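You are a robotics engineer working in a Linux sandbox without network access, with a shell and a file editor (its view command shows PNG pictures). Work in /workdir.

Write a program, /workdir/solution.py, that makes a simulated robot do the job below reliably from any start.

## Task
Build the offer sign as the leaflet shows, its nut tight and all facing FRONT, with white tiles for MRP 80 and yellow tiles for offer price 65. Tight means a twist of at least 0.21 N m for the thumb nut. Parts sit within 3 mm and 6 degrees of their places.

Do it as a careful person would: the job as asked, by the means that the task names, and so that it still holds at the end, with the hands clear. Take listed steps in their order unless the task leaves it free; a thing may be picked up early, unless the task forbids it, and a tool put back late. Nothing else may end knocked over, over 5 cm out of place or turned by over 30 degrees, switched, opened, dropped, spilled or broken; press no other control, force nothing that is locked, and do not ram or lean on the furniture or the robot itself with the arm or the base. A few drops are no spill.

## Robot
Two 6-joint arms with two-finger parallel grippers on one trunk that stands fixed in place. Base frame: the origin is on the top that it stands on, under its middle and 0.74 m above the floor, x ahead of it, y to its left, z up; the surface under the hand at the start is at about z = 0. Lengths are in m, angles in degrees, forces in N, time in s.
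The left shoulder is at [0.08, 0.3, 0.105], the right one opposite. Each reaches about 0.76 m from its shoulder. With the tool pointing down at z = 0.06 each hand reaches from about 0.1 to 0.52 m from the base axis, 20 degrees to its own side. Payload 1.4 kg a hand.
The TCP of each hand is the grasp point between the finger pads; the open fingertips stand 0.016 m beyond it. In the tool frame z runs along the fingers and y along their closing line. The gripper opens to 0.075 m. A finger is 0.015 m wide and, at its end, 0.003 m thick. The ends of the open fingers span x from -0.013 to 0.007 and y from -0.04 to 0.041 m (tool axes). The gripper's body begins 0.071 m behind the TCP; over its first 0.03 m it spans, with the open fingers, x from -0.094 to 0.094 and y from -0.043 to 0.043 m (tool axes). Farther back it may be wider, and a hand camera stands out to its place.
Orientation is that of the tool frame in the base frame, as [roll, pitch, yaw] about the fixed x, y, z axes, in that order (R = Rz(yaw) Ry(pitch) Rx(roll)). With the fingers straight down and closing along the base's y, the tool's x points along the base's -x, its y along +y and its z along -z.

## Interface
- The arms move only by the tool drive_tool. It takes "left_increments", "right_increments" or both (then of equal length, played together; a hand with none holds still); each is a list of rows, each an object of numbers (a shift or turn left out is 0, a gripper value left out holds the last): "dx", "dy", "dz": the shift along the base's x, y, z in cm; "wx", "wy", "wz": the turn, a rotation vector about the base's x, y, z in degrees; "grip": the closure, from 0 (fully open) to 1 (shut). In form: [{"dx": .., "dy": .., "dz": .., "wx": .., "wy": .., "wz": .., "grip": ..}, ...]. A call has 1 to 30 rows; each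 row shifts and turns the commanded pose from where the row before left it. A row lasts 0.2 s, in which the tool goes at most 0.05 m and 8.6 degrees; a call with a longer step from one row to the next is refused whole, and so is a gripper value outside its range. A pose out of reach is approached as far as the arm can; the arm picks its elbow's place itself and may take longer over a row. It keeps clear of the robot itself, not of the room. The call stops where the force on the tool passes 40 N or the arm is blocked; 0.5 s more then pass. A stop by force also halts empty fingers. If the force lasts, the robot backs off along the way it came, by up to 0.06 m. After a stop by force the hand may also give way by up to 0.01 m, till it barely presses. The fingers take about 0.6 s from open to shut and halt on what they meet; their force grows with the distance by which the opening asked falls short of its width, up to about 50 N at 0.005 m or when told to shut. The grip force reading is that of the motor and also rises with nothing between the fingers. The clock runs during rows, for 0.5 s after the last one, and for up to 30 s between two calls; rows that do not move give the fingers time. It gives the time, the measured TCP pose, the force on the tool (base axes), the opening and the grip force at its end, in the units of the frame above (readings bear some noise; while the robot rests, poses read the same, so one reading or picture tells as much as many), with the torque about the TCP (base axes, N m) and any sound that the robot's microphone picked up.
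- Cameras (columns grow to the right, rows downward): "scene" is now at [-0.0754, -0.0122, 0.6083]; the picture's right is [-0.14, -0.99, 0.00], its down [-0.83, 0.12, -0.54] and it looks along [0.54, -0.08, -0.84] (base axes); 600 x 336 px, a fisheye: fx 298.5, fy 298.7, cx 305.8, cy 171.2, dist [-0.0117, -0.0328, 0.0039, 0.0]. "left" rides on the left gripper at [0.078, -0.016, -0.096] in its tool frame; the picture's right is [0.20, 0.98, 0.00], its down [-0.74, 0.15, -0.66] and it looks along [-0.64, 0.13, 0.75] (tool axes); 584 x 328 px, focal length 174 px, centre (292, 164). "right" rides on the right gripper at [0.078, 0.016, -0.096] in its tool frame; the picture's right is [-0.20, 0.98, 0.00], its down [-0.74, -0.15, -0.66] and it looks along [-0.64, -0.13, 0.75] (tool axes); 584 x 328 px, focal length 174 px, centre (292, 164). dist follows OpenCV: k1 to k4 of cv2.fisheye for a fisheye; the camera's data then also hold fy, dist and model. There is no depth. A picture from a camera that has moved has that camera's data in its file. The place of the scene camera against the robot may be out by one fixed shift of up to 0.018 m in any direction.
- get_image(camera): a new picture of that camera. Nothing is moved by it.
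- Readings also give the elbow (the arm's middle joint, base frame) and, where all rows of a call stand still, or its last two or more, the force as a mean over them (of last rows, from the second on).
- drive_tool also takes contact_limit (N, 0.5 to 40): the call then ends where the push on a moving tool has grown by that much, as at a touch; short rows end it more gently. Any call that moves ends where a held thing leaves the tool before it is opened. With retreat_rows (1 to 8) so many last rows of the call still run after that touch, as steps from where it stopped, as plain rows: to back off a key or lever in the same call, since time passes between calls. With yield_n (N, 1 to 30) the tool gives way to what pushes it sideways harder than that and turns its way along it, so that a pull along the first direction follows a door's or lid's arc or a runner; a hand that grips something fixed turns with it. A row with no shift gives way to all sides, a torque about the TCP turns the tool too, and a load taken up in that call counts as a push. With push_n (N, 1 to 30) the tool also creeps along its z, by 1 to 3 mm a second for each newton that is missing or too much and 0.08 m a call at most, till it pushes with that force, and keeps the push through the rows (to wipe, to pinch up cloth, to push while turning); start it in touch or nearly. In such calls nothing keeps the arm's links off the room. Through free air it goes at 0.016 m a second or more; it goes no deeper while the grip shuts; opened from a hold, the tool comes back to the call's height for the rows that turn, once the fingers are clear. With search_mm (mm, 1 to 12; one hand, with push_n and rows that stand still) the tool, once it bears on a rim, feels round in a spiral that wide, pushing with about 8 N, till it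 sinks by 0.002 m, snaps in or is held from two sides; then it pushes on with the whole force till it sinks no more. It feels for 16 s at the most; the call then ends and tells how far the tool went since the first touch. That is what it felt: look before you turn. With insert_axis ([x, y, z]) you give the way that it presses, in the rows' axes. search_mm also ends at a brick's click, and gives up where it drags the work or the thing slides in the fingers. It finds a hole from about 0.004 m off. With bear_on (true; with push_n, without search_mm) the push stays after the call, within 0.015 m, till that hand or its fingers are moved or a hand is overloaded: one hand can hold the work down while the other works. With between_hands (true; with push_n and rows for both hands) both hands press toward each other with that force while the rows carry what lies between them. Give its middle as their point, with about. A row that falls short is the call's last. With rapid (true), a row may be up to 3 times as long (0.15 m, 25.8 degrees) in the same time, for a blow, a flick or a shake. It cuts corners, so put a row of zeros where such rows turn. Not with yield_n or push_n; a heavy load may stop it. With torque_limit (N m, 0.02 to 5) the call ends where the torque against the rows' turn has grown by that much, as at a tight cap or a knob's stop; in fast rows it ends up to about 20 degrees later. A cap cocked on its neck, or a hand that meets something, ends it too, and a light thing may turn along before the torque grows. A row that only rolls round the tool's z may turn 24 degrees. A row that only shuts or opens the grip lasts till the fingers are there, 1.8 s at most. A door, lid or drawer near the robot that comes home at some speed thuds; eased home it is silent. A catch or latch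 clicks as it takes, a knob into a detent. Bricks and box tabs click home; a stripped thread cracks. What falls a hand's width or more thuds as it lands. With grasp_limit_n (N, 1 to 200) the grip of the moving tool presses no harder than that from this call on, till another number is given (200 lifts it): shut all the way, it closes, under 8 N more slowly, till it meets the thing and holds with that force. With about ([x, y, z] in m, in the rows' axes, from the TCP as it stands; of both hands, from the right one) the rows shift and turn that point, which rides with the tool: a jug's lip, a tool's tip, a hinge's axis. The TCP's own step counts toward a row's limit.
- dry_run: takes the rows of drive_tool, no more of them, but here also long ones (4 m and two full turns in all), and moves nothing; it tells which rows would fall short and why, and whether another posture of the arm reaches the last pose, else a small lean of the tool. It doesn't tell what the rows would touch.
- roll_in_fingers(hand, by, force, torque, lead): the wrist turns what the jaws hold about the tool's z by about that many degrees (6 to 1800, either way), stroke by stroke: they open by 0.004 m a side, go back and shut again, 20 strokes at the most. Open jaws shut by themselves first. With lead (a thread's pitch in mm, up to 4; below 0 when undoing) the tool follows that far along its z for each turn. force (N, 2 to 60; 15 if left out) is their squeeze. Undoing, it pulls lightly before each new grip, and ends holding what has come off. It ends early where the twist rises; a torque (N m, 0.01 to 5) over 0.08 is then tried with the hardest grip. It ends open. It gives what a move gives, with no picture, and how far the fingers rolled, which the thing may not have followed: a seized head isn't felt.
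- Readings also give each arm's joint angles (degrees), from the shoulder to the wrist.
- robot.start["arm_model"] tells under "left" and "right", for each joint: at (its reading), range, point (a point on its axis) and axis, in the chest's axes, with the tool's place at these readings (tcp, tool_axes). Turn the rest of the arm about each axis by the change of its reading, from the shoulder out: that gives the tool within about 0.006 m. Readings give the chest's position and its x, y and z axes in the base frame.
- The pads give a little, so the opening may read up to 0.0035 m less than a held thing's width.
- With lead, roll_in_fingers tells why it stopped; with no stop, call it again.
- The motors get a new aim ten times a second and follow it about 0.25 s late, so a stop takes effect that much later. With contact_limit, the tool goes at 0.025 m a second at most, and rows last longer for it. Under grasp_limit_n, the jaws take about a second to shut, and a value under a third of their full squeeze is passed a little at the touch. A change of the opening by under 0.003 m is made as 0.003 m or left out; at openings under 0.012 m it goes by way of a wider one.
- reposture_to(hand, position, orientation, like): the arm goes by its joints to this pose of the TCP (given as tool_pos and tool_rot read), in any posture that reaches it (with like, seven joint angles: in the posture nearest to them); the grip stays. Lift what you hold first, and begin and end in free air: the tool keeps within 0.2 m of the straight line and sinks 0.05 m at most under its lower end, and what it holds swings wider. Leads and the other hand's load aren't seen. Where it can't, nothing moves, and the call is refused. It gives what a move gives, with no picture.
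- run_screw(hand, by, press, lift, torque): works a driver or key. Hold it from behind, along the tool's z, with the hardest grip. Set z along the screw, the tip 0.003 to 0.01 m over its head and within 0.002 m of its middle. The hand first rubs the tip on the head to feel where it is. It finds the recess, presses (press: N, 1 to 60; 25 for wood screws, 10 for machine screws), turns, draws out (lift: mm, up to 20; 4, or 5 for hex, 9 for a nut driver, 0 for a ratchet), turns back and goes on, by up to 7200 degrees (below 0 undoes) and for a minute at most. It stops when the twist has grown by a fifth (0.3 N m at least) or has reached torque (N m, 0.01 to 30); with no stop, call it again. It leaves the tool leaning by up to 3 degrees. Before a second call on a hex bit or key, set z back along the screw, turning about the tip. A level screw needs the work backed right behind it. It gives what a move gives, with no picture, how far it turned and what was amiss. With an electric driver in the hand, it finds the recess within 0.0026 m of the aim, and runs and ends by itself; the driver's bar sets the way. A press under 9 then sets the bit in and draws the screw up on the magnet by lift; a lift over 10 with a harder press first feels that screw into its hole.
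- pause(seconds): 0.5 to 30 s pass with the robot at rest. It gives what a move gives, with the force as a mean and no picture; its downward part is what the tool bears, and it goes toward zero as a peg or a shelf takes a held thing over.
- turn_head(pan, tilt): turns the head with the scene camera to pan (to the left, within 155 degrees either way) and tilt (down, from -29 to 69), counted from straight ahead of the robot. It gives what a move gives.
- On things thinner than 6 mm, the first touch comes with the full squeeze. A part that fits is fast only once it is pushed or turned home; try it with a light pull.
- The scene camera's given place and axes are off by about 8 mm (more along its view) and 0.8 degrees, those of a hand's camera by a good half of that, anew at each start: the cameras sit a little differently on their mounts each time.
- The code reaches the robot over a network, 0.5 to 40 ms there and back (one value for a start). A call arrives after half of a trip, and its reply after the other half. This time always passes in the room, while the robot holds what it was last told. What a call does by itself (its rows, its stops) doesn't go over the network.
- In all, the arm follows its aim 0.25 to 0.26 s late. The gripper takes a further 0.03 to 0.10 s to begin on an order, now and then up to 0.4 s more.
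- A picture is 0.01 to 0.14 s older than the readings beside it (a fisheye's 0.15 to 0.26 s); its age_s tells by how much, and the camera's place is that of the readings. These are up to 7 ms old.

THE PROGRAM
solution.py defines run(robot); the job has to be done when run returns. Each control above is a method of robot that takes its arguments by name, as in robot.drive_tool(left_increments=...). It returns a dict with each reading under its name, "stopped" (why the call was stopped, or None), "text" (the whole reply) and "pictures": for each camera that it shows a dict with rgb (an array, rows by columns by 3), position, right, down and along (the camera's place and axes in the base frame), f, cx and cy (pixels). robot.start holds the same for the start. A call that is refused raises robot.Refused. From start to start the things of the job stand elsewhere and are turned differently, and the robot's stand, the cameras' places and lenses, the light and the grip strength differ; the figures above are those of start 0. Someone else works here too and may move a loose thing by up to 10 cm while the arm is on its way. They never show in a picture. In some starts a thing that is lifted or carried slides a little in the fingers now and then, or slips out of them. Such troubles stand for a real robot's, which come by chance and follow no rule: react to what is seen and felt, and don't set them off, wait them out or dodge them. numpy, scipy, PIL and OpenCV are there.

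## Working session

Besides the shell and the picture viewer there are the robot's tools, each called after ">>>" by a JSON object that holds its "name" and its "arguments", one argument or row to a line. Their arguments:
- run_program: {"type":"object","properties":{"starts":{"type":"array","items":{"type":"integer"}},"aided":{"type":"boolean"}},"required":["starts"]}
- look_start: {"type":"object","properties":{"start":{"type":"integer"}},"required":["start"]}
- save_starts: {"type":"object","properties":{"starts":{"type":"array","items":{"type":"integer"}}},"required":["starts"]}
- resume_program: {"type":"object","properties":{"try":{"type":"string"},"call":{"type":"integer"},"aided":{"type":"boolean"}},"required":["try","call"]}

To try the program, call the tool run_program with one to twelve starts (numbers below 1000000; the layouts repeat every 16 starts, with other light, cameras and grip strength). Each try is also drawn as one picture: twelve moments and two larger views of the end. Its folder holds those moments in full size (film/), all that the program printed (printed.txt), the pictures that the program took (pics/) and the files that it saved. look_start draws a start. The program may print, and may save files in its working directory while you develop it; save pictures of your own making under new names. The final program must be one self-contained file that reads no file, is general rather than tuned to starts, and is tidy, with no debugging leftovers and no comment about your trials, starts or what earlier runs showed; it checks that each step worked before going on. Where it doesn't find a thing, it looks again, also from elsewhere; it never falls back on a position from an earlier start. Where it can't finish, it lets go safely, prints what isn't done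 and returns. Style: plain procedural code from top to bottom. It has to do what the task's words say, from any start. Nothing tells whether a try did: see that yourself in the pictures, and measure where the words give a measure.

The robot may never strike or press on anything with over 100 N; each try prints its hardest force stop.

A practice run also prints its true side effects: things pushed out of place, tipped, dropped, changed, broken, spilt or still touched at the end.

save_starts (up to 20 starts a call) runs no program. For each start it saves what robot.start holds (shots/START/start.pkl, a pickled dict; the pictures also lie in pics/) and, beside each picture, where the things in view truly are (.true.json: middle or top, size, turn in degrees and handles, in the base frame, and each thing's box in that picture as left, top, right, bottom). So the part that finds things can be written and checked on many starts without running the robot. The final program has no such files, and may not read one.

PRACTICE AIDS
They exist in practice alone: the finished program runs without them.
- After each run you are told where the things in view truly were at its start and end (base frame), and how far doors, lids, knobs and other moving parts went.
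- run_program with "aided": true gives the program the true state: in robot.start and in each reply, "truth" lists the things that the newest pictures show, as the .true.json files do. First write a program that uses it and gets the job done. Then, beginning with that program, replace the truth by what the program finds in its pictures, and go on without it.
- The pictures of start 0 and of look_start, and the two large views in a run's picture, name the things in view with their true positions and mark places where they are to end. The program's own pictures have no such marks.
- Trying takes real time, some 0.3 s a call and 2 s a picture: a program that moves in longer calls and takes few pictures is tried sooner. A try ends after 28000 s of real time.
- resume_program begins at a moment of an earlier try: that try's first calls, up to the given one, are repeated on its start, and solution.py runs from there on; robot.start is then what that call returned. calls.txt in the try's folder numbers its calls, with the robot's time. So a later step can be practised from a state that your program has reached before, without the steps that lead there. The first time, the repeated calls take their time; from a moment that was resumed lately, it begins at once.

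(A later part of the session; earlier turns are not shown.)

```bash
cd /workdir; cat src/a_math.py src/b_arm.py src/c_parts.py
```

```text
"""Builds the offer sign: foot, column, price rail, thumb nut, four tiles and the header board.

One filter holds the arms' errors, the cameras' mounts and the poses of all parts, and is fed by
fitting edge models of the parts to each picture. Moves are planned against that estimate.
Lengths are in metres and angles in radians; a pose is a 4 x 4 matrix.
"""
from types import SimpleNamespace

import cv2
import numpy as np
from scipy import ndimage
from scipy.spatial import ConvexHull
from scipy.spatial.transform import Rotation

DEG = np.pi / 180
MM = 0.001
X, Y, Z = np.eye(3)


class Unfinished(Exception):
    """A step of the job could not be done."""


# ---------------------------------------------------------------- poses

def turn(axis, angle):
    """Pose that turns about base axis 0, 1 or 2; an array of angles gives an array of poses."""
    angle = np.asarray(angle, float)
    i, j = (axis + 1) % 3, (axis + 2) % 3
    pose = np.tile(np.eye(4), angle.shape + (1, 1))
    pose[..., i, i] = pose[..., j, j] = np.cos(angle)
    pose[..., j, i] = np.sin(angle)
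    pose[..., i, j] = -np.sin(angle)
    return pose


def shift(x, y, z):
    pose = np.tile(np.eye(4), np.broadcast(x, y, z).shape + (1, 1))
    pose[..., 0, 3], pose[..., 1, 3], pose[..., 2, 3] = x, y, z
    return pose


def inverse(pose):
    return np.linalg.inv(pose)


def apply(pose, points):
    return np.asarray(points) @ np.swapaxes(pose[..., :3, :3], -1, -2) + (
        pose[..., None, :3, 3] if np.ndim(points) > 1 else pose[..., :3, 3])


def from_twist(twist):
    pose = shift(*twist[:3])
    pose[:3, :3] = Rotation.from_rotvec(twist[3:]).as_matrix()
    return pose


def to_twist(pose):
    return np.r_[pose[:3, 3], Rotation.from_matrix(pose[:3, :3]).as_rotvec()]


def adjoint(pose):
    """Takes a twist given in the pose's own frame into its parent's frame."""
    rotation = pose[:3, :3]
    return np.block([[rotation, np.cross(pose[:3, 3], rotation.T).T], [np.zeros((3, 3)), rotation]])


def yaw_of(pose):
    return np.arctan2(pose[..., 1, 0], pose[..., 0, 0])


def wrap(angle):
    return (angle + np.pi) % (2 * np.pi) - np.pi


def ramp(value, zero, one):
    return np.clip((value - zero) / (one - zero), 0, 1)

from a_math import *
# ---------------------------------------------------------------- arms
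# Joints of both arms: azimuth, shoulder, elbow, wrist pitch, wrist lean, roll.

HANDS = ("left", "right")
SIDE = {"left": 1, "right": -1}
OTHER = {"left": "right", "right": "left"}
BASE = {hand: shift(0.06, 0.3 * SIDE[hand], 0.105) for hand in HANDS}
SHOULDER, UPPER_ARM, FOREARM, WRIST = 0.02, 0.264, (0.245, 0.06), 0.074
DOWN = np.diag([-1.0, 1.0, -1.0, 1.0])
TOOL = DOWN @ shift(0.044, 0, 0.1663)
JOINT_LOW = np.array([-120, -50, 12, -80, -70, -117]) * DEG
JOINT_HIGH = np.array([120, 100, 150, 87.3, 70, 117]) * DEG
STICTION = np.array([0.33, 0.8, 0.72, 0.8, 0.52, 0.48]) * DEG

# An arm's errors: base twist, joint offsets, flex under its weight, backlash, play left by the last move.
ARM_SPREAD = np.r_[np.array([5, 3, 2]) * MM, np.array([0.3, 0.4, 0.3, 0.6, 0.6, 0.6, 3, 3, 3]) * DEG,
                   np.array([0, 0.8, 1, 3, 4, 2]) * DEG, [0.08 * DEG] * 6, [0.1 * DEG] * 6]
ARM_MEAN = np.r_[np.array([4, -1, 0]) * MM, np.array([0, -0.7, 0, 0, 0, 0, 0, 0, 0]) * DEG,
                 np.array([0, 0.8, 1, 3.8, 5, 1]) * DEG, np.array([0.14, 0.05, 0.03, 0.05, 0.08, 0.05]) * DEG, np.zeros(6)]
OFFSET, FLEX, LASH, PLAY = (slice(k, k + 6) for k in (6, 12, 18, 24))


def links(hand, q):
    """Poses of upper arm, forearm, wrist, hand and tool for one row or many rows of joint angles."""
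    q = np.moveaxis(q, -1, 0)
    upper = BASE[hand] @ turn(2, q[0]) @ shift(SHOULDER, 0, 0) @ turn(1, q[1])
    fore = upper @ shift(0, 0, UPPER_ARM) @ turn(1, q[2] - np.pi / 2)
    wrist = fore @ shift(FOREARM[0], 0, FOREARM[1]) @ turn(1, q[3] - np.pi / 2)
    stem = wrist @ shift(0, 0, -WRIST) @ turn(0, -q[4])
    return upper, fore, wrist, stem, stem @ turn(2, -q[5]) @ TOOL


def forward(hand, q):
    return links(hand, q)[-1]


def backward(hand, pose):
    """Joint angles for one or many tool poses; NaN where the arm is too short."""
    stem = inverse(BASE[hand]) @ pose @ inverse(TOOL)
    x, y, z = np.moveaxis(stem[..., :3, 3], -1, 0)
    azimuth = np.arctan2(y, x)
    axes = turn(2, -azimuth) @ stem
    pitch = np.arctan2(axes[..., 0, 2], axes[..., 2, 2])
    out, up = np.hypot(x, y) - SHOULDER + WRIST * np.sin(pitch), z + WRIST * np.cos(pitch)
    length = np.hypot(*FOREARM)
    cosine = (out ** 2 + up ** 2 - UPPER_ARM ** 2 - length ** 2) / (2 * UPPER_ARM * length)
    bend = np.arccos(np.where(np.abs(cosine) < 1, cosine, np.nan))
    shoulder = np.arctan2(out, up) - np.arctan2(length * np.sin(bend), UPPER_ARM + length * np.cos(bend))
    elbow = bend + np.arctan2(FOREARM[1], FOREARM[0])
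    return np.stack([azimuth, shoulder, elbow, pitch + np.pi - shoulder - elbow,
                     np.arcsin(np.clip(axes[..., 1, 2], -1, 1)), np.arctan2(-axes[..., 1, 0], axes[..., 1, 1])], -1)


def joint_room(q):
    """Least distance of any joint from its end, negative beyond it."""
    return np.nan_to_num(np.minimum(q - JOINT_LOW, JOINT_HIGH - q).min(-1), nan=-1.0)


def weight_levers(hand, q):
    """Lever arms with which the arm's weight loads each joint."""
    upper, fore, wrist, stem, tool = links(hand, q)
    middle = apply(tool, [-0.03, 0, -0.12])
    levers = [np.zeros(middle.shape[:-1])]
    for link, axis, sign in ((upper, 1, 1), (fore, 1, 1), (wrist, 1, 1), (stem, 0, -1), (stem, 2, -1)):
        levers.append(sign * np.cross(link[..., :3, axis], middle - link[..., :3, 3])[..., 2] * -1)
    forearm = 0.125 * np.cos(q[..., 1] + q[..., 2] - 104 * DEG)
    levers[1] = levers[1] + forearm + 0.16 * np.sin(q[..., 1])
    levers[2] = levers[2] + forearm
    return np.stack(levers, -1)


def base_error(hand, errors):
    return BASE[hand] @ from_twist(errors[:6]) @ inverse(BASE[hand])


def joint_errors(hand, arm, q):
    errors = arm.errors
    return errors[OFFSET] + errors[FLEX] * weight_levers(hand, q) - errors[LASH] * arm.slack + errors[PLAY]


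def true_pose(s, hand, q):
    """Where the tool truly is when the motors read q."""
    arm = s.arms[hand]
    return base_error(hand, arm.errors) @ forward(hand, q + joint_errors(hand, arm, q))


def motor_angles(s, hand, pose):
    """What the motors read when the tool truly is at the pose."""
    arm = s.arms[hand]
    q = backward(hand, inverse(base_error(hand, arm.errors)) @ pose)
    return q - joint_errors(hand, arm, q)


def joint_twists(hand, q):
    """Twist of the tool, in its own frame, for a turn of each joint."""
    upper, fore, wrist, stem, tool = links(hand, q)
    to_tool = inverse(tool)
    joints = ((BASE[hand], 5, 1), (upper, 4, 1), (fore, 4, 1), (wrist, 4, 1), (stem, 3, -1), (stem, 5, -1))
    return np.stack([sign * adjoint(to_tool @ link)[:, axis] for link, axis, sign in joints], 1)

from b_arm import *
# ---------------------------------------------------------------- parts
# Each part stands on z = 0 of its own frame and faces -y. A row of edges holds a point, its
# tangent, the normals of the faces to its left and right, and their materials.

RED, YELLOW, GREEN, WOOD, DARK, PALE, HOLE, METAL = range(8)
FOOT_TOP, ROD_TOP = 0.016, 0.136
COLUMN_HEIGHT, RAIL_HEIGHT, NUT_HEIGHT, TILE_HEIGHT, HEADER_HEIGHT = 0.07, 0.034, 0.016, 0.062, 0.13
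SLOT_X, LEG_X = (-0.094, -0.052, 0.052, 0.094), 0.126
RACK_FLOOR, RACK_TOP, STAND_TOP = 0.006, 0.022, 0.028
RACK_PLACES = [(x, y) for y in (-0.035, 0.035) for x in (-0.05, 0, 0.05)]


def line(start, end, left, right, materials, count):
    start, end = np.array(start, float), np.array(end, float)
    tangent = (end - start) / np.linalg.norm(end - start)
    return [np.r_[start + (end - start) * t, tangent, left, right, materials]
            for t in np.linspace(0, 1, count + 2)[1:-1]]


def rectangle(x, y, width, depth):
    return np.array([[-1, -1], [1, -1], [1, 1], [-1, 1]]) * [width / 2, depth / 2] + [x, y]


def outline(corners, z, normal, materials, counts, printed=False):
    edges = []
    for k, (a, b) in enumerate(zip(corners, np.roll(corners, -1, 0))):
        side = normal if printed else np.cross(np.r_[b - a, 0] / np.linalg.norm(b - a), normal)
        edges += line(np.r_[a, z], np.r_[b, z], normal, side, materials, counts[k % 2])
    return edges


def block(x, width, depth, low, high, material, counts, top=True, bottom=True):
    corners, both = rectangle(x, 0, width, depth), (material, material)
    edges = outline(corners, high, Z, both, counts) if top else []
    edges += outline(corners[::-1], low, -Z, both, counts) if bottom else []
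    for corner, left, right in zip(corners, (-X, -Y, X, Y), (-Y, X, Y, -X)):
        edges += line(np.r_[corner, low], np.r_[corner, high], left, right, both, counts[2])
    return edges


def ring(centre, radius, normal, outward, materials, count, start=0.0, sweep=2 * np.pi):
    spokes = [np.array([np.cos(a), np.sin(a), 0]) for a in start + (np.arange(count) + 0.5) / count * sweep]
    return [np.r_[centre + radius * u, np.cross(normal, outward * u), normal, outward * u, materials] for u in spokes]


def solid(corners):
    """Convex body round the corners: inside, planes[:, :3] @ p + planes[:, 3] is negative for each plane."""
    return SimpleNamespace(corners=np.array(corners), planes=np.unique(ConvexHull(corners).equations.round(6), axis=0))


def prism(corners, low, high):
    return solid([[x, y, z] for x, y in corners for z in (low, high)])


def box(x, width, depth, low, high):
    return prism(rectangle(x, 0, width, depth), low, high)


def cylinder(radius, low, high):
    return prism(apply(turn(2, np.arange(16) * np.pi / 8), radius * X)[:, :2], low, high)


def model(edges, solids=(), rods=(), creases=True):
    """Rods are upright cylinders on the part's axis: radius, bottom, top, material, samples."""
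    solids = list(solids) + [cylinder(*rod[:3]) for rod in rods]
    return SimpleNamespace(edges=np.array(edges), solids=solids, rods=rods, creases=creases)


def foot_model():
    x, y, radius, dark = 0.0614, 0.0364, 0.0182, (DARK, DARK)
    edges = outline(rectangle(0, -0.038, 0.09, 0.02), FOOT_TOP, Z, (YELLOW, DARK), (14, 6), printed=True)
    for normal, z in ((Z, 0.0155), (-Z, 0.0026)):
        for k, corner in enumerate(((x, y), (-x, y), (-x, -y), (x, -y))):
            edges += ring(np.r_[corner, z], radius, normal, 1, dark, 4, k * np.pi / 2, np.pi / 2)
        for out, half, far, count in ((X, y, x, 10), (-X, y, x, 10), (Y, x, y, 16), (-Y, x, y, 16)):
            along, middle = np.cross(normal, out) * half, out * (far + radius) + z * Z
            edges += line(middle - along, middle + along, normal, out, dark, count)
    plate = prism(np.vstack([rectangle(0, 0, 0.134, 0.109), rectangle(0, 0, 0.159, 0.084)]), 0.003, 0.0155)
    return model(edges, [plate], [(0.004, FOOT_TOP, ROD_TOP, METAL, 16)], creases=False)


def rail_model():
    edges = block(0, 0.276, 0.028, 0, RAIL_HEIGHT, RED, (40, 5, 5))
    for x in SLOT_X:
        edges += outline(rectangle(x, 0, 0.0376, 0.0136)[::-1], RAIL_HEIGHT, Z, (RED, HOLE), (6, 3))
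    for x in (-LEG_X, LEG_X):
        edges += outline(rectangle(x, 0, 0.0136, 0.0136)[::-1], RAIL_HEIGHT, Z, (RED, HOLE), (3, 3))
    edges += ring(RAIL_HEIGHT * Z, 0.0047, Z, -1, (RED, HOLE), 10)
    return model(edges, [box(0, 0.276, 0.028, 0, RAIL_HEIGHT)])


def header_model():
    low, stripe = 0.0708, 0.0765
    edges = block(0, 0.264, 0.008, stripe, HEADER_HEIGHT, GREEN, (40, 2, 9), bottom=False)
    for side in (-1, 1):
        face, along = side * 0.004 * Y, side * X
        edges += line(face - 0.13 * along + stripe * Z, face + 0.13 * along + stripe * Z,
                      side * Y, side * Y, (YELLOW, GREEN), 30)
        edges += line(face + 0.118 * along + low * Z, face - 0.118 * along + low * Z,
                      side * Y, -Z, (YELLOW, GREEN), 30)
        edges += block(side * LEG_X, 0.012, 0.012, 0.0008, low, GREEN, (3, 3, 14), top=False)
    legs = [box(side * LEG_X, 0.012, 0.012, 0, low) for side in (-1, 1)]
    return model(edges, [box(0, 0.264, 0.008, low, HEADER_HEIGHT)] + legs)


def column_model():
    top = COLUMN_HEIGHT * Z
    edges = ring(top, 0.013, Z, 1, (PALE, METAL), 24) + ring(top, 0.0045, Z, -1, (PALE, HOLE), 14)
    edges += ring(0 * Z, 0.013, -Z, 1, (METAL, METAL), 20)
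    return model(edges, rods=[(0.013, 0, COLUMN_HEIGHT, METAL, 14)])


def nut_model():
    top = NUT_HEIGHT * Z
    edges = ring(top, 0.0157, Z, 1, (DARK, DARK), 24) + ring(top, 0.0041, Z, -1, (DARK, HOLE), 10)
    edges += ring(0.004 * Z, 0.0157, -Z, 1, (DARK, DARK), 24)
    return model(edges, rods=[(0.0157, 0.004, NUT_HEIGHT, DARK, 3)])


def block_model(width, depth, height, material, counts):
    return model(block(0, width, depth, 0, height, material, counts), [box(0, width, depth, 0, height)])


MODELS = {
    "foot": foot_model(), "rail": rail_model(), "header": header_model(),
    "column": column_model(), "nut": nut_model(),
    "white": block_model(0.036, 0.012, TILE_HEIGHT, PALE, (7, 3, 12)),
    "yellow": block_model(0.036, 0.012, TILE_HEIGHT, YELLOW, (7, 3, 12)),
    "rack": block_model(0.165, 0.115, RACK_TOP, WOOD, (20, 14, 4)),
    "stand": block_model(0.3, 0.04, STAND_TOP, WOOD, (30, 6, 4)),
}
```

```bash
cd /workdir; cat src/d_hand.py src/e_pic.py src/f_filter.py
```

```text
from c_parts import *
# ---------------------------------------------------------------- the robot's own shape

OPEN = 0.075
# A finger is a tapering plate; its corners are given in the tool's frame with its pad on y = 0.
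FINGER_OUTER = np.array([[6.85, 3, 11], [7.36, 6.98, -13.2], [7.48, 22.6, -51]]) * MM
FINGER_FAR = np.array([[-5.69, -0.56, 13.9], [-52.4, 2.06, -39]]) * MM
FINGER_TIP = np.array([[7, 0, 16], [7, 3, 16], [-7, 0, 16], [-7, 3, 16]]) * MM
FINGER_WAIST = np.array([[7.5, 0, -13], [7.5, 7, -13], [-31, 0, -13], [-31, 7, -13]]) * MM
FINGER_ROOT = np.array([[9, 0, -68], [9, 29, -68], [-80, 0, -68], [-80, 29, -68]]) * MM
BODY = solid([[x, y, z] for x in (-0.094, 0.008) for y in (-0.05, 0.05) for z in (-0.066, -0.1)])
LINK_SOLIDS = ([box(0, 0.075, 0.085, -0.045, 0.3)], [box(0.125, 0.31, 0.07, 0.0, 0.095)],
               [box(0, 0.07, 0.07, -0.07, 0.035), box(0.027, 0.122, 0.066, -0.107, -0.04)],
               [cylinder(0.034, -0.07, 0.02)])
MOUNTINGS = [("pole", np.eye(4), [cylinder(0.056, 0, 0.05), box(-0.005, 0.07, 0.07, 0, 0.5)])] + [
    ("base", BASE[hand], [cylinder(0.045, -0.105, 0), box(0, 0.08, 0.21, -0.105, -0.095)]) for hand in HANDS]


def camera_solids(hand):
    """The hand's camera and the stalk that it sits on."""
    middle = np.array([0.083, -0.017 * SIDE[hand], -0.102])
    cube = np.array([[x, y, z] for x in (-1, 1) for y in (-1, 1) for z in (-1, 1)])
    return [solid(middle + 0.02 * cube), solid(np.vstack([middle + 0.007 * cube, [-0.02, 0, -0.125] + 0.007 * cube]))]


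def finger_model(side):
    """The finger on that side of the tool's y, with the edges that the hand's own camera sees."""
    flip, dark, edges = np.array([1, side, 1]), (DARK, DARK), []
    for a, b, left, right, count in ((FINGER_OUTER[1], FINGER_OUTER[0], X, Y + 0.2 * Z, 8),
                                     (FINGER_OUTER[2], FINGER_OUTER[1], X, Y + 0.4 * Z, 16),
                                     (FINGER_FAR[0], FINGER_FAR[1], -Y, Z - X, 20)):
        start, end = (a, b)[::side]
        edges += line(start * flip, end * flip, left * flip, right * flip, dark, count)
    halves = ((FINGER_TIP, FINGER_WAIST), (FINGER_WAIST, FINGER_ROOT))
    return model(edges, [solid(np.vstack(half) * flip) for half in halves], creases=False)


FINGERS = {side: finger_model(side) for side in (-1, 1)}
CAMERA_SOLIDS = {hand: camera_solids(hand) for hand in HANDS}
from d_hand import *
# ---------------------------------------------------------------- pictures

EDGE_BIAS = 0.2  # pixels by which blur moves an edge toward its darker side


def project(pic, points):
    """Pixels of points given in the camera's frame."""
    x, y, z = np.moveaxis(points, -1, 0)
    if pic.dist is None:
        scale = 1 / np.maximum(z, MM)
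    else:
        radius = np.hypot(x, y) + 1e-12
        angle = np.arctan2(radius, z)
        scale = angle * np.polyval(pic.dist, angle ** 2) / radius
    return np.stack([x * scale, y * scale], -1) * pic.focal + pic.centre


def sight_lines(pic, pixels):
    """Directions, in the camera's frame, in which the pixels look."""
    flat = (pixels - pic.centre) / pic.focal
    if pic.dist is None:
        return np.concatenate([flat, np.ones_like(flat[..., :1])], -1)
    angle = radius = np.linalg.norm(flat, axis=-1, keepdims=True) + 1e-12
    for _ in range(8):
        angle = radius / np.polyval(pic.dist, angle ** 2)
    return np.concatenate([flat * np.sin(angle) / radius, np.cos(angle)], -1)


def sample(image, pixels):
    pixels = pixels.astype(np.float32)
    return cv2.remap(image, pixels[..., 0], pixels[..., 1], cv2.INTER_LINEAR, borderMode=cv2.BORDER_REPLICATE)


def in_frame(pic, points, margin=3):
    pixels = project(pic, points)
    return (points[..., 2] > 0.02) & (pixels > margin).all(-1) & (pixels < pic.size - 1 - margin).all(-1)


def table_colour(pic, eye):
    """Colour of the bare table top, or None where too little of it shows."""
    rows, columns = np.mgrid[2:pic.size[1]:5, 2:pic.size[0]:5]
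    lines = sight_lines(pic, np.stack([columns, rows], -1)) @ eye[:3, :3].T
    spots = eye[:3, 3] - lines * eye[2, 3] / np.minimum(lines[..., 2:], -0.001)
    colours = pic.rgb[rows, columns]
    bright = colours.max(-1)
    bare = (np.abs(spots[..., :2] - [0.26, 0]) < [0.26, 0.42]).all(-1) & (bright > 80) & (colours.min(-1) > 0.68 * bright)
    return np.median(colours[bare], 0) if bare.sum() > 150 else None


def material_maps(colours):
    """Likeness to each material of colours that are given relative to the table top's."""
    r, g, b = np.moveaxis(colours, -1, 0)
    top = colours.max(-1)
    r_g, g_b, r_b = (r - g) / (top + 0.06), (g - b) / (top + 0.06), (r - b) / (top + 0.06)
    maps = np.ones(top.shape + (8,), np.float32)
    maps[..., RED] = ramp(r_g, 0.22, 0.42) * ramp(g_b, 0.17, 0.08)
    maps[..., YELLOW] = ramp(np.minimum(r_b, g_b), 0.35, 0.55) * ramp(r_g, 0.2, 0.1) * ramp(top, 0.25, 0.4)
    maps[..., GREEN] = ramp(-r_g, 0.03, 0.11) * ramp(g_b, 0.05, 0.15) * ramp(top, 0.85, 0.65)
    maps[..., WOOD] = ramp(r_b, 0.12, 0.25) * ramp(r_g, 0.05, 0.12) * ramp(r_g, 0.45, 0.35) * ramp(g_b, 0.03, 0.08)
    maps[..., DARK] = ramp(top, 0.72, 0.48) * ramp(np.maximum(r_b, g_b), 0.2, 0.08)
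    maps[..., PALE] = ramp(np.maximum(r_b, g_b), 0.02, -0.08) * ramp(top, 0.45, 0.7)
    return maps


def facing_edges(part, eye):
    """The part's edges that face an eye in its frame: point, tangent, material on the left and on the right.

    The right material is -1 on the part's outline, where something else lies behind the edge.
    """
    edges = part.edges
    view = eye - edges[:, :3]
    view /= np.linalg.norm(view, axis=1, keepdims=True)
    left, right = (edges[:, 6:9] * view).sum(1), (edges[:, 9:12] * view).sum(1)
    left_seen, right_seen, rim = left > 0.02, right > 0.02, edges[:, 13] == HOLE
    crease = (np.minimum(left, right) > 0.1) & (part.creases | (edges[:, 12] != edges[:, 13]))
    keep = np.where(rim, left > 0.15, (left_seen != right_seen) | crease)
    rows = [np.c_[edges[:, :3], edges[:, 3:6] * np.where(left_seen, 1, -1)[:, None],
                  np.where(left_seen, edges[:, 12], edges[:, 13]), np.where(crease | rim, edges[:, 13], -1)][keep]]
    distance = np.hypot(eye[0], eye[1])
    for radius, low, high, material, count in part.rods:
        for side in (-1, 1) if distance > 1.2 * radius else ():
            angle = np.arctan2(eye[1], eye[0]) + side * np.arccos(radius / distance)
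            rows += [[radius * np.cos(angle), radius * np.sin(angle), z, 0, 0, side, material, -1]
                     for z in np.linspace(low, high, count + 2)[1:-1]]
    return np.vstack(rows)


def hides(solids, eye, points, grow):
    """Which of the points the solids hide from the eye, all in one frame."""
    hidden = np.zeros(len(points), bool)
    for planes in (body.planes for body in solids):
        rate = (points - eye) @ planes[:, :3].T + 1e-12
        crossing = (grow - planes[:, 3] - planes[:, :3] @ eye) / rate
        enter, leave = np.where(rate < 0, crossing, 0).max(1), np.where(rate > 0, crossing, 1).min(1)
        hidden |= np.maximum(enter, 0) < np.minimum(leave, 1)
    return hidden


def find_edges(pic, edges, spread):
    """Looks along each edge sample's normal for the step that suits its materials: offset and trust."""
    reach = int(5 * max(0.8, spread.max())) + 5
    steps = np.arange(-reach, reach + 1) * 0.5
    at = edges.pixel[:, None] + steps[:, None] * edges.normal[:, None]
    along = edges.normal[:, None, ::-1] * [1, -1]
    colours = sum(sample(pic.rgb, at + k * along) for k in (-1, 0, 1)) / 3
    maps = np.concatenate([sample(pic.maps[..., :4], at), sample(pic.maps[..., 4:], at)], -1)
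    each = np.arange(len(at))
    left, right = maps[each, :, edges.left], maps[each, :, edges.right]
    change = colours[:, 6:-4] - colours[:, 4:-6]
    strength = np.linalg.norm(change, axis=2)
    beyond = np.select(
        [edges.right[:, None] == HOLE, edges.right[:, None] >= 0, edges.left[:, None] == METAL],
        [change[..., 0] < 0, np.maximum(right[:, 9:-1], right[:, 8:-2]), 1.0],
        1 - 0.85 * np.minimum(left[:, 9:-1], left[:, 8:-2]))
    trust = np.maximum(left[:, 1:-9], left[:, 2:-8]) * beyond * strength / (strength + 14)
    trust[:, 1:-1] *= (strength[:, 1:-1] >= strength[:, :-2]) & (strength[:, 1:-1] > strength[:, 2:])
    trust[:, [0, -1]] = 0
    strongest = cv2.dilate(strength, np.ones((1, 9), np.uint8)) + 1e-6
    rank = trust * (strength / strongest) ** 2 * np.exp(-0.5 * (steps[5:-5] / spread[:, None]) ** 2)
    best = np.clip(rank.argmax(1), 1, rank.shape[1] - 2)
    a, b, c = (strength[each, best + k] for k in (-1, 0, 1))
    offset = steps[5:-5][best] + 0.25 * np.clip((a - c) / np.minimum(a - 2 * b + c, -1e-6), -1, 1)
    offset += EDGE_BIAS * np.sign(change[each, best].sum(1))
    return offset, trust[each, best] * (rank[each, best] > 0.01)

from e_pic import *
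# ---------------------------------------------------------------- the estimate
# Each thing has a pose on a parent (the table, a hand or another thing) and six states: a twist in its own frame.

TILES = [f"tile {k}" for k in range(len(RACK_PLACES))]
PARTS = ["foot", "rail", "header", "rack", "stand", "nut", "column"] + TILES
CAMERAS = ["scene camera", "left camera", "right camera"]
STATES = 2 * len(ARM_SPREAD) + 6 * len(PARTS + CAMERAS)


def spread_of(x, y, z, roll, pitch, yaw):
    """Standard deviations of a twist, from millimetres and degrees."""
    return np.array([x * MM, y * MM, z * MM, roll * DEG, pitch * DEG, yaw * DEG])


def read_pose(reading, hand):
    pose = shift(*reading[hand + "_tool_pos"])
    pose[:3, :3] = Rotation.from_euler("xyz", reading[hand + "_tool_rot"], degrees=True).as_matrix()
    return pose


def given_eye(picture):
    pose = shift(*picture["position"])
    pose[:3, :3] = Rotation.from_matrix(np.c_[picture["right"], picture["down"], picture["along"]]).as_matrix()
    return pose


def new_state(robot):
    s = SimpleNamespace(robot=robot, reading=robot.start, arms={}, things={}, cov=np.zeros((STATES, STATES)),
                        table={}, clutter=None)
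    for k, hand in enumerate(HANDS):
        pose, at = read_pose(robot.start, hand), slice(k * len(ARM_SPREAD), (k + 1) * len(ARM_SPREAD))
        q = backward(hand, pose)
        s.arms[hand] = SimpleNamespace(at=at, errors=ARM_MEAN.copy(), q=q, aim=q, slack=np.zeros(6),
                                       sticks=np.array([-STICTION, STICTION]),
                                       width=robot.start[hand + "_width"])
        s.cov[at, at] = np.diag(ARM_SPREAD ** 2)
        mount = inverse(pose) @ given_eye(robot.start["pictures"][hand])
        enter(s, hand + " camera", hand, mount, spread_of(5, 5, 5, 0.45, 0.45, 0.45))
    return s


def enter(s, name, parent, pose, spread, kind=None):
    """Puts a thing into the estimate and forgets what was known of it."""
    first = 2 * len(ARM_SPREAD) + 6 * (PARTS + CAMERAS).index(name)
    at = slice(first, first + 6)
    s.things[name] = SimpleNamespace(at=at, parent=parent, pose=pose, model=MODELS.get(kind or name), kind=kind or name)
    s.cov[at], s.cov[:, at] = 0, 0
    s.cov[at, at] = np.diag(spread ** 2)


def loosen(s, name, spread, about=(0, 0, 0)):
    """Allows for a small unseen move of a thing about a point of its own."""
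    root = adjoint(shift(*about)) * spread
    s.cov[s.things[name].at, s.things[name].at] += root @ root.T


def pose_of(s, name):
    if name in HANDS:
        return true_pose(s, name, s.arms[name].q)
    return np.eye(4) if name == "table" else pose_of(s, s.things[name].parent) @ s.things[name].pose


def slope_of(s, name):
    """Twist of a hand or thing, in its own frame, for a change of each state."""
    slope = np.zeros((6, STATES))
    if name in HANDS:
        arm = s.arms[name]
        q = arm.q + joint_errors(name, arm, arm.q)
        twists = joint_twists(name, q)
        slope[:, arm.at] = np.hstack([adjoint(inverse(forward(name, q)) @ BASE[name]), twists,
                                      twists * weight_levers(name, arm.q), -twists * arm.slack, twists])
    elif name != "table":
        thing = s.things[name]
        slope = adjoint(inverse(thing.pose)) @ slope_of(s, thing.parent)
        slope[:, thing.at] += np.eye(6)
    return slope


def relative(s, name, seen_from):
    """Pose of one thing in another's frame, and its slope."""
    pose = inverse(pose_of(s, seen_from)) @ pose_of(s, name)
    return pose, slope_of(s, name) - adjoint(inverse(pose)) @ slope_of(s, seen_from)


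def hand_over(s, name, parent):
    """Lets a thing ride on another parent from now on, where it is."""
    thing = s.things[name]
    pose, slope = relative(s, name, parent)
    change = np.eye(STATES)
    change[thing.at] = slope
    s.cov = change @ s.cov @ change.T
    thing.pose, thing.parent = pose, parent


def nudge(s, change):
    for arm in s.arms.values():
        arm.errors = arm.errors + change[arm.at]
    for thing in s.things.values():
        thing.pose = thing.pose @ from_twist(change[thing.at])


def observe(s, name, seen_from, pose, weight, offset=np.eye(4)):
    """Takes in that a frame on the thing has this pose in another's frame, with the given information matrix."""
    values, vectors = np.linalg.eigh(weight)
    root, total = (vectors * np.sqrt(np.maximum(values, 0))).T, np.zeros(STATES)
    for _ in range(2):
        now, slope = relative(s, name, seen_from)
        slope = root @ adjoint(inverse(offset)) @ slope
        gain = s.cov @ slope.T @ np.linalg.inv(slope @ s.cov @ slope.T + np.eye(6))
        change = gain @ (root @ to_twist(inverse(now @ offset) @ pose) + slope @ total) - total
        nudge(s, change)
        total += change
    s.cov -= gain @ slope @ s.cov
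    s.cov = (s.cov + s.cov.T) / 2


def renew_play(s, hand, spread):
    """After a move, the joints' play is another one."""
    arm = s.arms[hand]
    at = slice(arm.at.start + PLAY.start, arm.at.stop)
    arm.errors[PLAY] = 0
    s.cov[at], s.cov[:, at] = 0, 0
    s.cov[at, at] = np.eye(6) * spread ** 2


def finger_offset(s, hand, side):
    return shift(0, side * s.arms[hand].width / 2, 0)


def hand_bodies(s, hand):
    """Name, pose and solids of each piece of an arm."""
    arm, tool = s.arms[hand], pose_of(s, hand)
    poses = base_error(hand, arm.errors) @ np.array(links(hand, arm.q + joint_errors(hand, arm, arm.q)))
    bodies = [(hand + " link", pose, solids) for pose, solids in zip(poses, LINK_SOLIDS)]
    bodies += [(f"{hand} finger {side}", tool @ finger_offset(s, hand, side), FINGERS[side].solids) for side in FINGERS]
    return bodies + [(hand + " body", tool, [BODY]), (hand + " camera", tool, CAMERA_SOLIDS[hand])]


def all_bodies(s):
    parts = [(name, pose_of(s, name), s.things[name].model.solids) for name in PARTS if name in s.things]
    return parts + hand_bodies(s, "left") + hand_bodies(s, "right") + MOUNTINGS
```

```bash
cd /workdir; cat src/g_fit.py src/h_find.py src/i_move.py
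```

```text
from f_filter import *
# ---------------------------------------------------------------- fitting the parts to a picture

PIXEL_NOISE = 0.9
FIT_SLACK = spread_of(0.12, 0.12, 0.12, 0.06, 0.06, 0.06)  # what one picture can't tell, however many edges it has


def prepare(s, camera, picture):
    """A picture with its lens data and material maps."""
    rgb = picture["rgb"].astype(np.float32)
    pic = SimpleNamespace(camera=camera + " camera", rgb=rgb, size=np.array(rgb.shape[1::-1]), slopes={},
                          focal=np.array([picture["f"], picture.get("fy", picture["f"])]),
                          centre=np.array([picture["cx"], picture["cy"]]) - 0.5,
                          dist=np.r_[picture["dist"][::-1], 1] if picture.get("model") == "fisheye" else None)
    colour = table_colour(pic, pose_of(s, pic.camera))
    if colour is not None:
        s.table[camera] = colour
    pic.table = s.table.get(camera, np.full(3, np.percentile(rgb, 70))).astype(np.float32)
    pic.maps = material_maps(cv2.GaussianBlur(rgb, (0, 0), 0.6) / pic.table)
    return pic


def unhidden(pic, bodies, name, eye, points):
    """Which points, given in the camera's frame, lie in the picture with nothing before them."""
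    keep = in_frame(pic, points)
    for other, pose, solids in bodies:
        if other != pic.camera and keep.any():
            local = inverse(pose) @ eye
            grow = -0.4 * MM if other == name else 0.8 * MM
            keep[keep] = ~hides(solids, local[:3, 3], apply(local, points[keep]), grow)
    return keep


def visible_rows(pic, bodies, name, part, eye, view):
    """The edges of a part that show when it has the pose `view` in the camera's frame."""
    rows = facing_edges(part, inverse(view)[:3, 3])
    bodies = [body for body in bodies if body[0] != name] + [(name, eye @ view, part.solids)]
    rows = rows[unhidden(pic, bodies, name, eye, apply(view, rows[:, :3]))]
    sight = rows[:, :3] - inverse(view)[:3, 3]
    return rows[np.linalg.norm(np.cross(sight, rows[:, 3:6]), axis=1) > 0.3 * np.linalg.norm(sight, axis=1)]


def edge_image(pic, rows, view):
    """Pixels and normals of the edge samples, and how the pixels move with a twist of the part."""
    pixel = project(pic, apply(view, rows[:, :3]))
    moves = np.stack([project(pic, apply(view, rows[:, :3] + 1e-6 * axis)) - pixel for axis in np.eye(3)], -1) / 1e-6
    tangent = np.einsum("nij,nj->ni", moves, rows[:, 3:6])
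    normal = tangent[:, ::-1] * [-1, 1] / np.linalg.norm(tangent, axis=1, keepdims=True)
    motion = np.concatenate([moves, np.cross(rows[:, None, :3], moves)], -1)
    left, right = rows[:, 6].astype(int), rows[:, 7].astype(int)
    return SimpleNamespace(pixel=pixel, normal=normal, motion=motion, slope=np.einsum("ni,nij->nj", normal, motion),
                           left=left, right=right, border=(left < HOLE) & (left != right) & (right != HOLE))


def material_slopes(pic, blur):
    if blur not in pic.slopes:
        maps = cv2.GaussianBlur(pic.maps[..., :HOLE], (0, 0), blur)
        pic.slopes[blur] = np.stack(np.gradient(maps, axis=(1, 0)), -1) * blur * 2.5
    return pic.slopes[blur]


def rough_twist(pic, edges, cov):
    """Random search, within the covariance, for the twist that lays the outline on its material's border."""
    values, vectors = np.linalg.eigh(cov)
    root, use = vectors * np.sqrt(np.maximum(values, 0)), edges.border
    motion, random = edges.motion[use] @ root, np.random.default_rng(0)
    best, scale, reach = np.zeros(6), 1.0, np.sqrt((motion ** 2).sum() / use.sum())
    while reach * scale > 1:
        tries = best + scale * np.vstack([np.zeros(6), random.normal(size=(1500, 6))])
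        pixels = np.rint(edges.pixel[use] + np.einsum("nij,kj->kni", motion, tries)).astype(int)
        columns, rows = np.moveaxis(np.clip(pixels, 0, pic.size - 1), -1, 0)
        slopes = material_slopes(pic, int(np.clip(0.6 * reach * scale + 0.5, 1, 4)))[rows, columns, edges.left[use]]
        score = -np.minimum((slopes * edges.normal[use]).sum(-1), 0.2).mean(1)
        best, scale = tries[np.argmax(score - 0.008 * (tries ** 2).sum(1))], 0.4 * scale
    return root @ best


def fit_part(pic, bodies, name, part, eye, view, cov):
    """Fits a part's edges, starting from its expected pose in the camera's frame; None if too little shows."""
    rows = visible_rows(pic, bodies, name, part, eye, view)
    edges = edge_image(pic, rows, view)
    if edges.border.sum() < 10:
        return None
    prior = np.linalg.inv(cov + np.diag(FIT_SLACK ** 2))
    twist, widest = rough_twist(pic, edges, cov), 3.0
    for step in range(6):
        fitted = view @ from_twist(twist)
        if step in (0, 3):
            rows = visible_rows(pic, bodies, name, part, eye, fitted)
            if len(rows) < 10:
                return None
        edges = edge_image(pic, rows, fitted)
        spread = np.clip(np.sqrt(np.einsum("ni,ij,nj->n", edges.slope, cov, edges.slope)), 0.9, max(widest, 0.9))
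        offset, trust = find_edges(pic, edges, spread)
        change = np.zeros(6)
        for _ in range(3):
            weights = trust / (1 + ((offset - edges.slope @ change) / (0.6 * spread)) ** 2) ** 2 / PIXEL_NOISE ** 2
            weight = edges.slope.T @ (edges.slope * weights[:, None])
            pull = edges.slope.T @ (weights * offset)
            change = np.linalg.solve(weight + prior, pull - prior @ twist)
        twist, widest = twist + change, 0.7 * widest
    found = (trust > 0.2) & (np.abs(offset - edges.slope @ change) < 1)
    inside = np.rint(np.clip(edges.pixel - 2 * edges.normal, 0, pic.size - 1)).astype(int)[edges.border]
    measured = np.linalg.solve(weight + 1e-3 * prior, pull + 1e-3 * prior @ change)
    return SimpleNamespace(
        view=fitted @ from_twist(change), measured=fitted @ from_twist(measured), edges=edges, found=found,
        weight=weight @ np.linalg.inv(np.eye(6) + np.diag(FIT_SLACK ** 2) @ weight),
        share=found[edges.border].sum() / max(edges.border.sum(), 10), surprise=twist @ prior @ twist,
        filled=pic.maps[inside[:, 1], inside[:, 0], edges.left[edges.border]].sum() / max(len(inside), 1))


def fits_well(fit):
    return fit is not None and fit.share > 0.45 and fit.surprise < 45


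def fit_into_estimate(s, pic, name, label, part, offset=np.eye(4)):
    """Fits a part that rides on `name` and, if it fits, takes it into the estimate."""
    view, slope = relative(s, name, pic.camera)
    slope = adjoint(inverse(offset)) @ slope
    fit = fit_part(pic, all_bodies(s), label, part, pose_of(s, pic.camera), view @ offset, slope @ s.cov @ slope.T)
    if fits_well(fit):
        weight = (fit.weight + fit.weight.T) / 2
        if name in HANDS:
            weight = weight @ np.linalg.inv(np.eye(6) + np.diag(spread_of(0.4, 0.25, 0.6, 0.3, 0.3, 0.3) ** 2) @ weight)
        observe(s, name, pic.camera, fit.measured, weight, offset)
    return fit


def fit_fingers(s, pic, hand):
    """The open fingers in the hand's own picture tell how the camera sits on it."""
    for side, finger in FINGERS.items():
        fit_into_estimate(s, pic, hand, f"{hand} finger {side}", finger, finger_offset(s, hand, side))


def fit_picture(s, pic, names=PARTS):
    """Takes all parts that show into the estimate; gives the fit of each, None where it doesn't show."""
    fits = {}
    for again in (False, True):
        for name in names:
            if name in s.things and not (again and (fits[name] is None or fits_well(fits[name]))):
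                fits[name] = fit_into_estimate(s, pic, name, name, s.things[name].model)
    return fits
from g_fit import *
# ---------------------------------------------------------------- finding things on the table

CELL = 0.003
GRID = np.stack(np.meshgrid(np.arange(-0.06, 0.69, CELL), np.arange(-0.63, 0.63, CELL), indexing="ij"), -1)
TOPS = {"foot": FOOT_TOP, "rail": 0.026, "rack": RACK_TOP, "stand": STAND_TOP, "nut": 0.012, "column": COLUMN_HEIGHT}
ROUND = ("nut", "column")
ON_TABLE = spread_of(6, 6, 0.1, 0.05, 0.05, 3)


def pattern(name, x, y):
    """Where each material speaks for the part, or against it, in a view from above."""
    def within(width, depth, at_x=0.0, at_y=0.0):
        return 1.0 * ((np.abs(x - at_x) < width / 2) & (np.abs(y - at_y) < depth / 2))

    def between(inner, outer):
        return 1.0 * ((np.hypot(x, y) >= inner) & (np.hypot(x, y) < outer))

    if name == "foot":
        label = within(0.09, 0.02, 0, -0.038)
        return {DARK: 2 * within(0.158, 0.108) - within(0.19, 0.14) - label, YELLOW: 3 * label}
    if name == "rail":
        return {RED: 1.5 * within(0.276, 0.03) - 0.5 * within(0.31, 0.05)}
    if name == "rack":
        return {WOOD: 1.6 * within(0.165, 0.115) - 0.6 * within(0.19, 0.14)}
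    if name == "stand":
        return {WOOD: 1.5 * within(0.3, 0.04) - 0.5 * within(0.33, 0.06)}
    if name == "nut":
        return {DARK: between(0, 0.015) - 0.5 * between(0.02, 0.028)}
    return {PALE: between(0.006, 0.012) - 0.3 * between(0.016, 0.023), DARK: 6 * between(0, 0.0035) - between(0.007, 0.012)}


def top_view(pic, eye, bodies, height):
    """The material maps on a level plane, and where that plane shows."""
    points = apply(inverse(eye), np.concatenate([GRID, np.full(GRID.shape[:2] + (1,), height)], -1))
    pixels = project(pic, points)
    coarse = points[::2, ::2]
    shows = unhidden(pic, bodies, None, eye, coarse.reshape(-1, 3)).reshape(coarse.shape[:2])
    maps = np.concatenate([sample(pic.maps[..., :4], pixels), sample(pic.maps[..., 4:], pixels)], -1)
    return maps, np.kron(shows, np.ones((2, 2), bool))[:GRID.shape[0], :GRID.shape[1]]


def candidates(pic, eye, bodies, name, allowed):
    """The poses on the table at which the picture looks most like the part."""
    maps, shows = top_view(pic, eye, bodies, TOPS[name])
    half = 10 if name in ROUND else 56
    spots = np.stack(np.meshgrid(*[np.arange(-half, half + 1) * CELL] * 2, [0], indexing="ij"), -1)[:, :, 0]
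    yaws = [0] if name in ROUND else np.arange(0, 360 if name == "foot" else 180, 5) * DEG
    scores = np.zeros((len(yaws),) + GRID.shape[:2], np.float32)
    for score, yaw in zip(scores, yaws):
        local = apply(turn(2, -yaw), spots)
        for material, weights in pattern(name, local[..., 0], local[..., 1]).items():
            score += cv2.filter2D(maps[..., material] * shows, -1, weights, borderType=cv2.BORDER_CONSTANT)
    best, poses = scores.max(0) * allowed, []
    while len(poses) < (8 if name in ROUND else 3) and best.max() > 3:
        at = np.unravel_index(best.argmax(), best.shape)
        poses.append(shift(*GRID[at], 0) @ turn(2, yaws[scores[:, at[0], at[1]].argmax()]))
        best[np.linalg.norm(GRID - GRID[at], axis=-1) < 0.025] = 0
    return poses


def depth_in(solids, points):
    """How deep each point lies inside the solids; negative outside, by no more than its distance."""
    return np.max([-(points @ body.planes[:, :3].T + body.planes[:, 3]).max(-1) for body in solids], 0)


def find(s, pic, name, near=None):
    """Searches the picture for a part that stands on the table, and enters it if it is there."""
    eye, part = pose_of(s, pic.camera), MODELS[name]
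    riders = [other for other, thing in s.things.items() if thing.parent == name]
    bodies = [body for body in all_bodies(s) if body[0] not in riders + [name]]
    allowed = (np.abs(GRID - [0.33, 0]) < [0.29, 0.5]).all(-1)
    if near is not None:
        allowed &= np.linalg.norm(GRID - near[:2], axis=-1) < 0.16
    spread, best, best_score = ON_TABLE * np.r_[np.ones(5), name not in ROUND], None, 0.0
    for pose in candidates(pic, eye, bodies, name, allowed):
        middle = pose[:3, 3] + 0.008 * Z
        if any(depth_in(solids, apply(inverse(place), middle)) > -0.008 for _, place, solids in bodies):
            continue
        fit = fit_part(pic, bodies, name, part, eye, inverse(eye) @ pose, np.diag(spread ** 2))
        if fits_well(fit) and likeness(pic, name, fit) > best_score:
            best, best_score = eye @ fit.view, likeness(pic, name, fit)
    pic.score = best_score
    if best_score < 0.5:
        return False
    enter(s, name, "table", shift(*best[:2, 3], 0) @ turn(2, yaw_of(best)), spread * [2, 2, 1, 1, 1, 1])
    return True


def likeness(pic, name, fit):
    """How well a fit shows that the part is there; the column must also show its dark bore."""
    if name != "column":
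        return fit.share * min(1, fit.found.sum() / 25)
    spokes = apply(turn(2, np.arange(12) * np.pi / 6), 0.009 * X)
    pixels = project(pic, apply(fit.view, np.vstack([np.zeros(3), spokes]) + COLUMN_HEIGHT * Z))
    light = sample(pic.rgb, pixels[None])[0].sum(1) / pic.table.sum()
    return fit.share * ramp(np.sort(light[1:])[1] - light[0], 0.1, 0.3)


def map_clutter(s, pic):
    """Distance field of all that stands about and is no part of the job: pale cards lean back, the rest is cartons."""
    eye = pose_of(s, pic.camera)
    colours = cv2.GaussianBlur(pic.rgb, (0, 0), 1) / pic.table
    light = colours.mean(-1) + 1e-3
    blue, green = (colours[..., 2] - colours[..., 0]) / light, np.abs(colours[..., 1] / light - 1)
    tinted = (np.abs(blue) > 0.07) | (green > 0.045) | (light < 0.5)
    cards = (blue > 0.06) & (blue < 0.3) & (green < 0.04) & (light > 0.65)
    cards = ndimage.grey_closing(ndimage.binary_opening(cards, np.ones((4, 4))).astype(np.float32), 25)
    points = apply(inverse(eye), np.concatenate([GRID[::2, ::2], 0 * GRID[::2, ::2, :1]], -1))
    pixels = project(pic, points)
    shows = unhidden(pic, all_bodies(s), None, eye, points.reshape(-1, 3)).reshape(points.shape[:2])
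    taken = sample(np.maximum(ndimage.grey_closing(tinted.astype(np.float32), 3), cards), pixels) > 0.5
    taken = ndimage.grey_opening(taken & ndimage.grey_erosion(shows, 5), 3)
    leaning = np.minimum(2.8 * 2 * CELL * (ndimage.distance_transform_edt(taken) + 0.5), 0.28)
    heights = taken * np.where(ndimage.binary_dilation(sample(cards, pixels) > 0.5, iterations=2), leaning, 0.09)
    s.clutter = 2 * CELL * (ndimage.distance_transform_edt(heights[..., None] <= np.arange(60) * 2 * CELL) - 0.5)
from h_find import *
# ---------------------------------------------------------------- driving the arms
# The joints stick till the command leads them by STICTION, so each command is given that lead.

ROW_SHIFT, ROW_TURN = 0.04, 7.5 * DEG


def take_reading(s, reading):
    s.reading = reading
    for hand, arm in s.arms.items():
        q = backward(hand, read_pose(reading, hand))
        if np.abs(q - arm.q).max() > 0.08 * DEG:
            renew_play(s, hand, 0.07 * DEG)
            arm.slack = np.clip(arm.slack + (q - arm.q) / (0.2 * DEG), -1, 1)
        arm.q, arm.width = q, reading[hand + "_width"]


def rows_through(hand, aims, pace=1.0):
    """Rows for drive_tool that lead through the joint angles, each within a row's limits."""
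    rows = []
    for a, b in zip(aims, aims[1:]):
        poses = forward(hand, np.linspace(a, b, 9))
        far = np.linalg.norm(np.diff(poses[:, :3, 3], axis=0), axis=1).max() / ROW_SHIFT
        turned = Rotation.from_matrix(poses[1:, :3, :3] @ inverse(poses[:-1, :3, :3])).magnitude().max() / ROW_TURN
        poses = forward(hand, np.linspace(a, b, int(8 * max(far, turned, np.abs(b - a).max() / 8 / ROW_TURN) / pace) + 2))
        shifts = 100 * np.diff(poses[:, :3, 3], axis=0)
        turns = Rotation.from_matrix(poses[1:, :3, :3] @ inverse(poses[:-1, :3, :3])).as_rotvec(degrees=True)
        rows += [dict(zip(("dx", "dy", "dz", "wx", "wy", "wz"), row)) for row in np.c_[shifts, turns].tolist()]
    return rows


def drive(s, hand, aims, pace=1.0, rest=1, opening=None, **options):
    """Commands the joint angles one after the other; tells why the arm stopped early, or None."""
    arm = s.arms[hand]
    aims = [arm.aim] + [np.clip(aim, JOINT_LOW - 0.3 * DEG, JOINT_HIGH + 0.3 * DEG) for aim in aims]
    rows = rows_through(hand, aims, pace) + [{} for _ in range(rest)]
    if opening is not None:
        rows[0]["grip"] = float(np.clip(1 - opening / OPEN, 0, 1))
    for first in range(0, len(rows), 30):
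        take_reading(s, s.robot.drive_tool(**{hand + "_increments": rows[first:first + 30]}, **options))
        if s.reading["stopped"] or "out of reach" in s.reading["text"]:
            arm.aim = arm.q.copy()
            return s.reading["stopped"] or "out of reach"
    arm.aim = aims[-1]
    return None


def with_lead(arm, path):
    """Commands that bring the sticking joints along the path."""
    aims, at, lead = [], arm.q, arm.aim - arm.q
    for q in path:
        moves = np.abs(q - at) > 0.1 * DEG
        lead = np.where(moves, np.where(q > at, arm.sticks[1], arm.sticks[0]), lead)
        at = np.where(moves, q, at)
        aims.append(at + lead)
    return aims


JOINT_SETS = np.array(list(np.ndindex(*[2] * 6)), bool)[1:]


def settle(s, hand, goal, point, tolerance, tries=10):
    """Brings a frame that rides on the tool to the goal, within a tolerance for each of its six freedoms.

    No joint can be set finer than about a tenth of a degree, so each try moves as few of them as it can.
    """
    arm, extra = s.arms[hand], np.zeros(6)
    for attempt in range(tries + 1):
        error = to_twist(inverse(pose_of(s, hand) @ point) @ goal) / tolerance
        if np.abs(error).max() < 1 or attempt == tries:
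            return np.abs(error).max()
        slope = adjoint(inverse(point)) @ joint_twists(hand, arm.q) / tolerance[:, None]
        options = []
        for joints in JOINT_SETS:
            part, step = slope[:, joints], np.zeros(6)
            step[joints] = np.linalg.solve(part.T @ part + np.eye(joints.sum()) / (4 * DEG) ** 2, part.T @ error)
            step = np.clip(arm.q + step, JOINT_LOW, JOINT_HIGH + 0.3 * DEG) - arm.q
            scatter = (slope ** 2) @ (joints * (0.12 * DEG) ** 2)
            options.append((((error - slope @ step) ** 2 + scatter).sum() + 0.02 * joints.sum(), step))
        step = min(options, key=lambda option: option[0])[1]
        before, way = arm.q, (step > 0).astype(int)
        lead = np.where(step != 0, arm.sticks[way, range(6)] + extra * (extra * step > 0), arm.sticks.mean(0))
        if drive(s, hand, [arm.q + step + lead], rest=2):
            return np.inf
        moved = (arm.q - before) * np.sign(step) > 0.13 * DEG
        surprise = moved * np.clip(arm.aim - arm.q - arm.sticks[way, range(6)], -0.6 * DEG, 0.6 * DEG)
        arm.sticks += surprise * np.where(np.arange(2)[:, None] == way, 0.55, 0.15)
        extra = np.where(moved, 0, extra * (extra * step > 0) + 0.12 * DEG * np.sign(step))


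def follow(s, hand, path, **options):
    return drive(s, hand, with_lead(s.arms[hand], path), **options)


def look(s, camera, names=PARTS):
    """Takes a picture into the estimate; gives it, with the fits of the parts."""
    pic = prepare(s, camera, s.robot.get_image(camera=camera)["pictures"][camera])
    if camera in HANDS and s.arms[camera].width > 0.03 and not held_by(s, camera):
        fit_fingers(s, pic, camera)
    pic.fits = fit_picture(s, pic, names)
    return pic


def held_by(s, hand):
    return next((name for name in PARTS if name in s.things and s.things[name].parent == hand), None)
```

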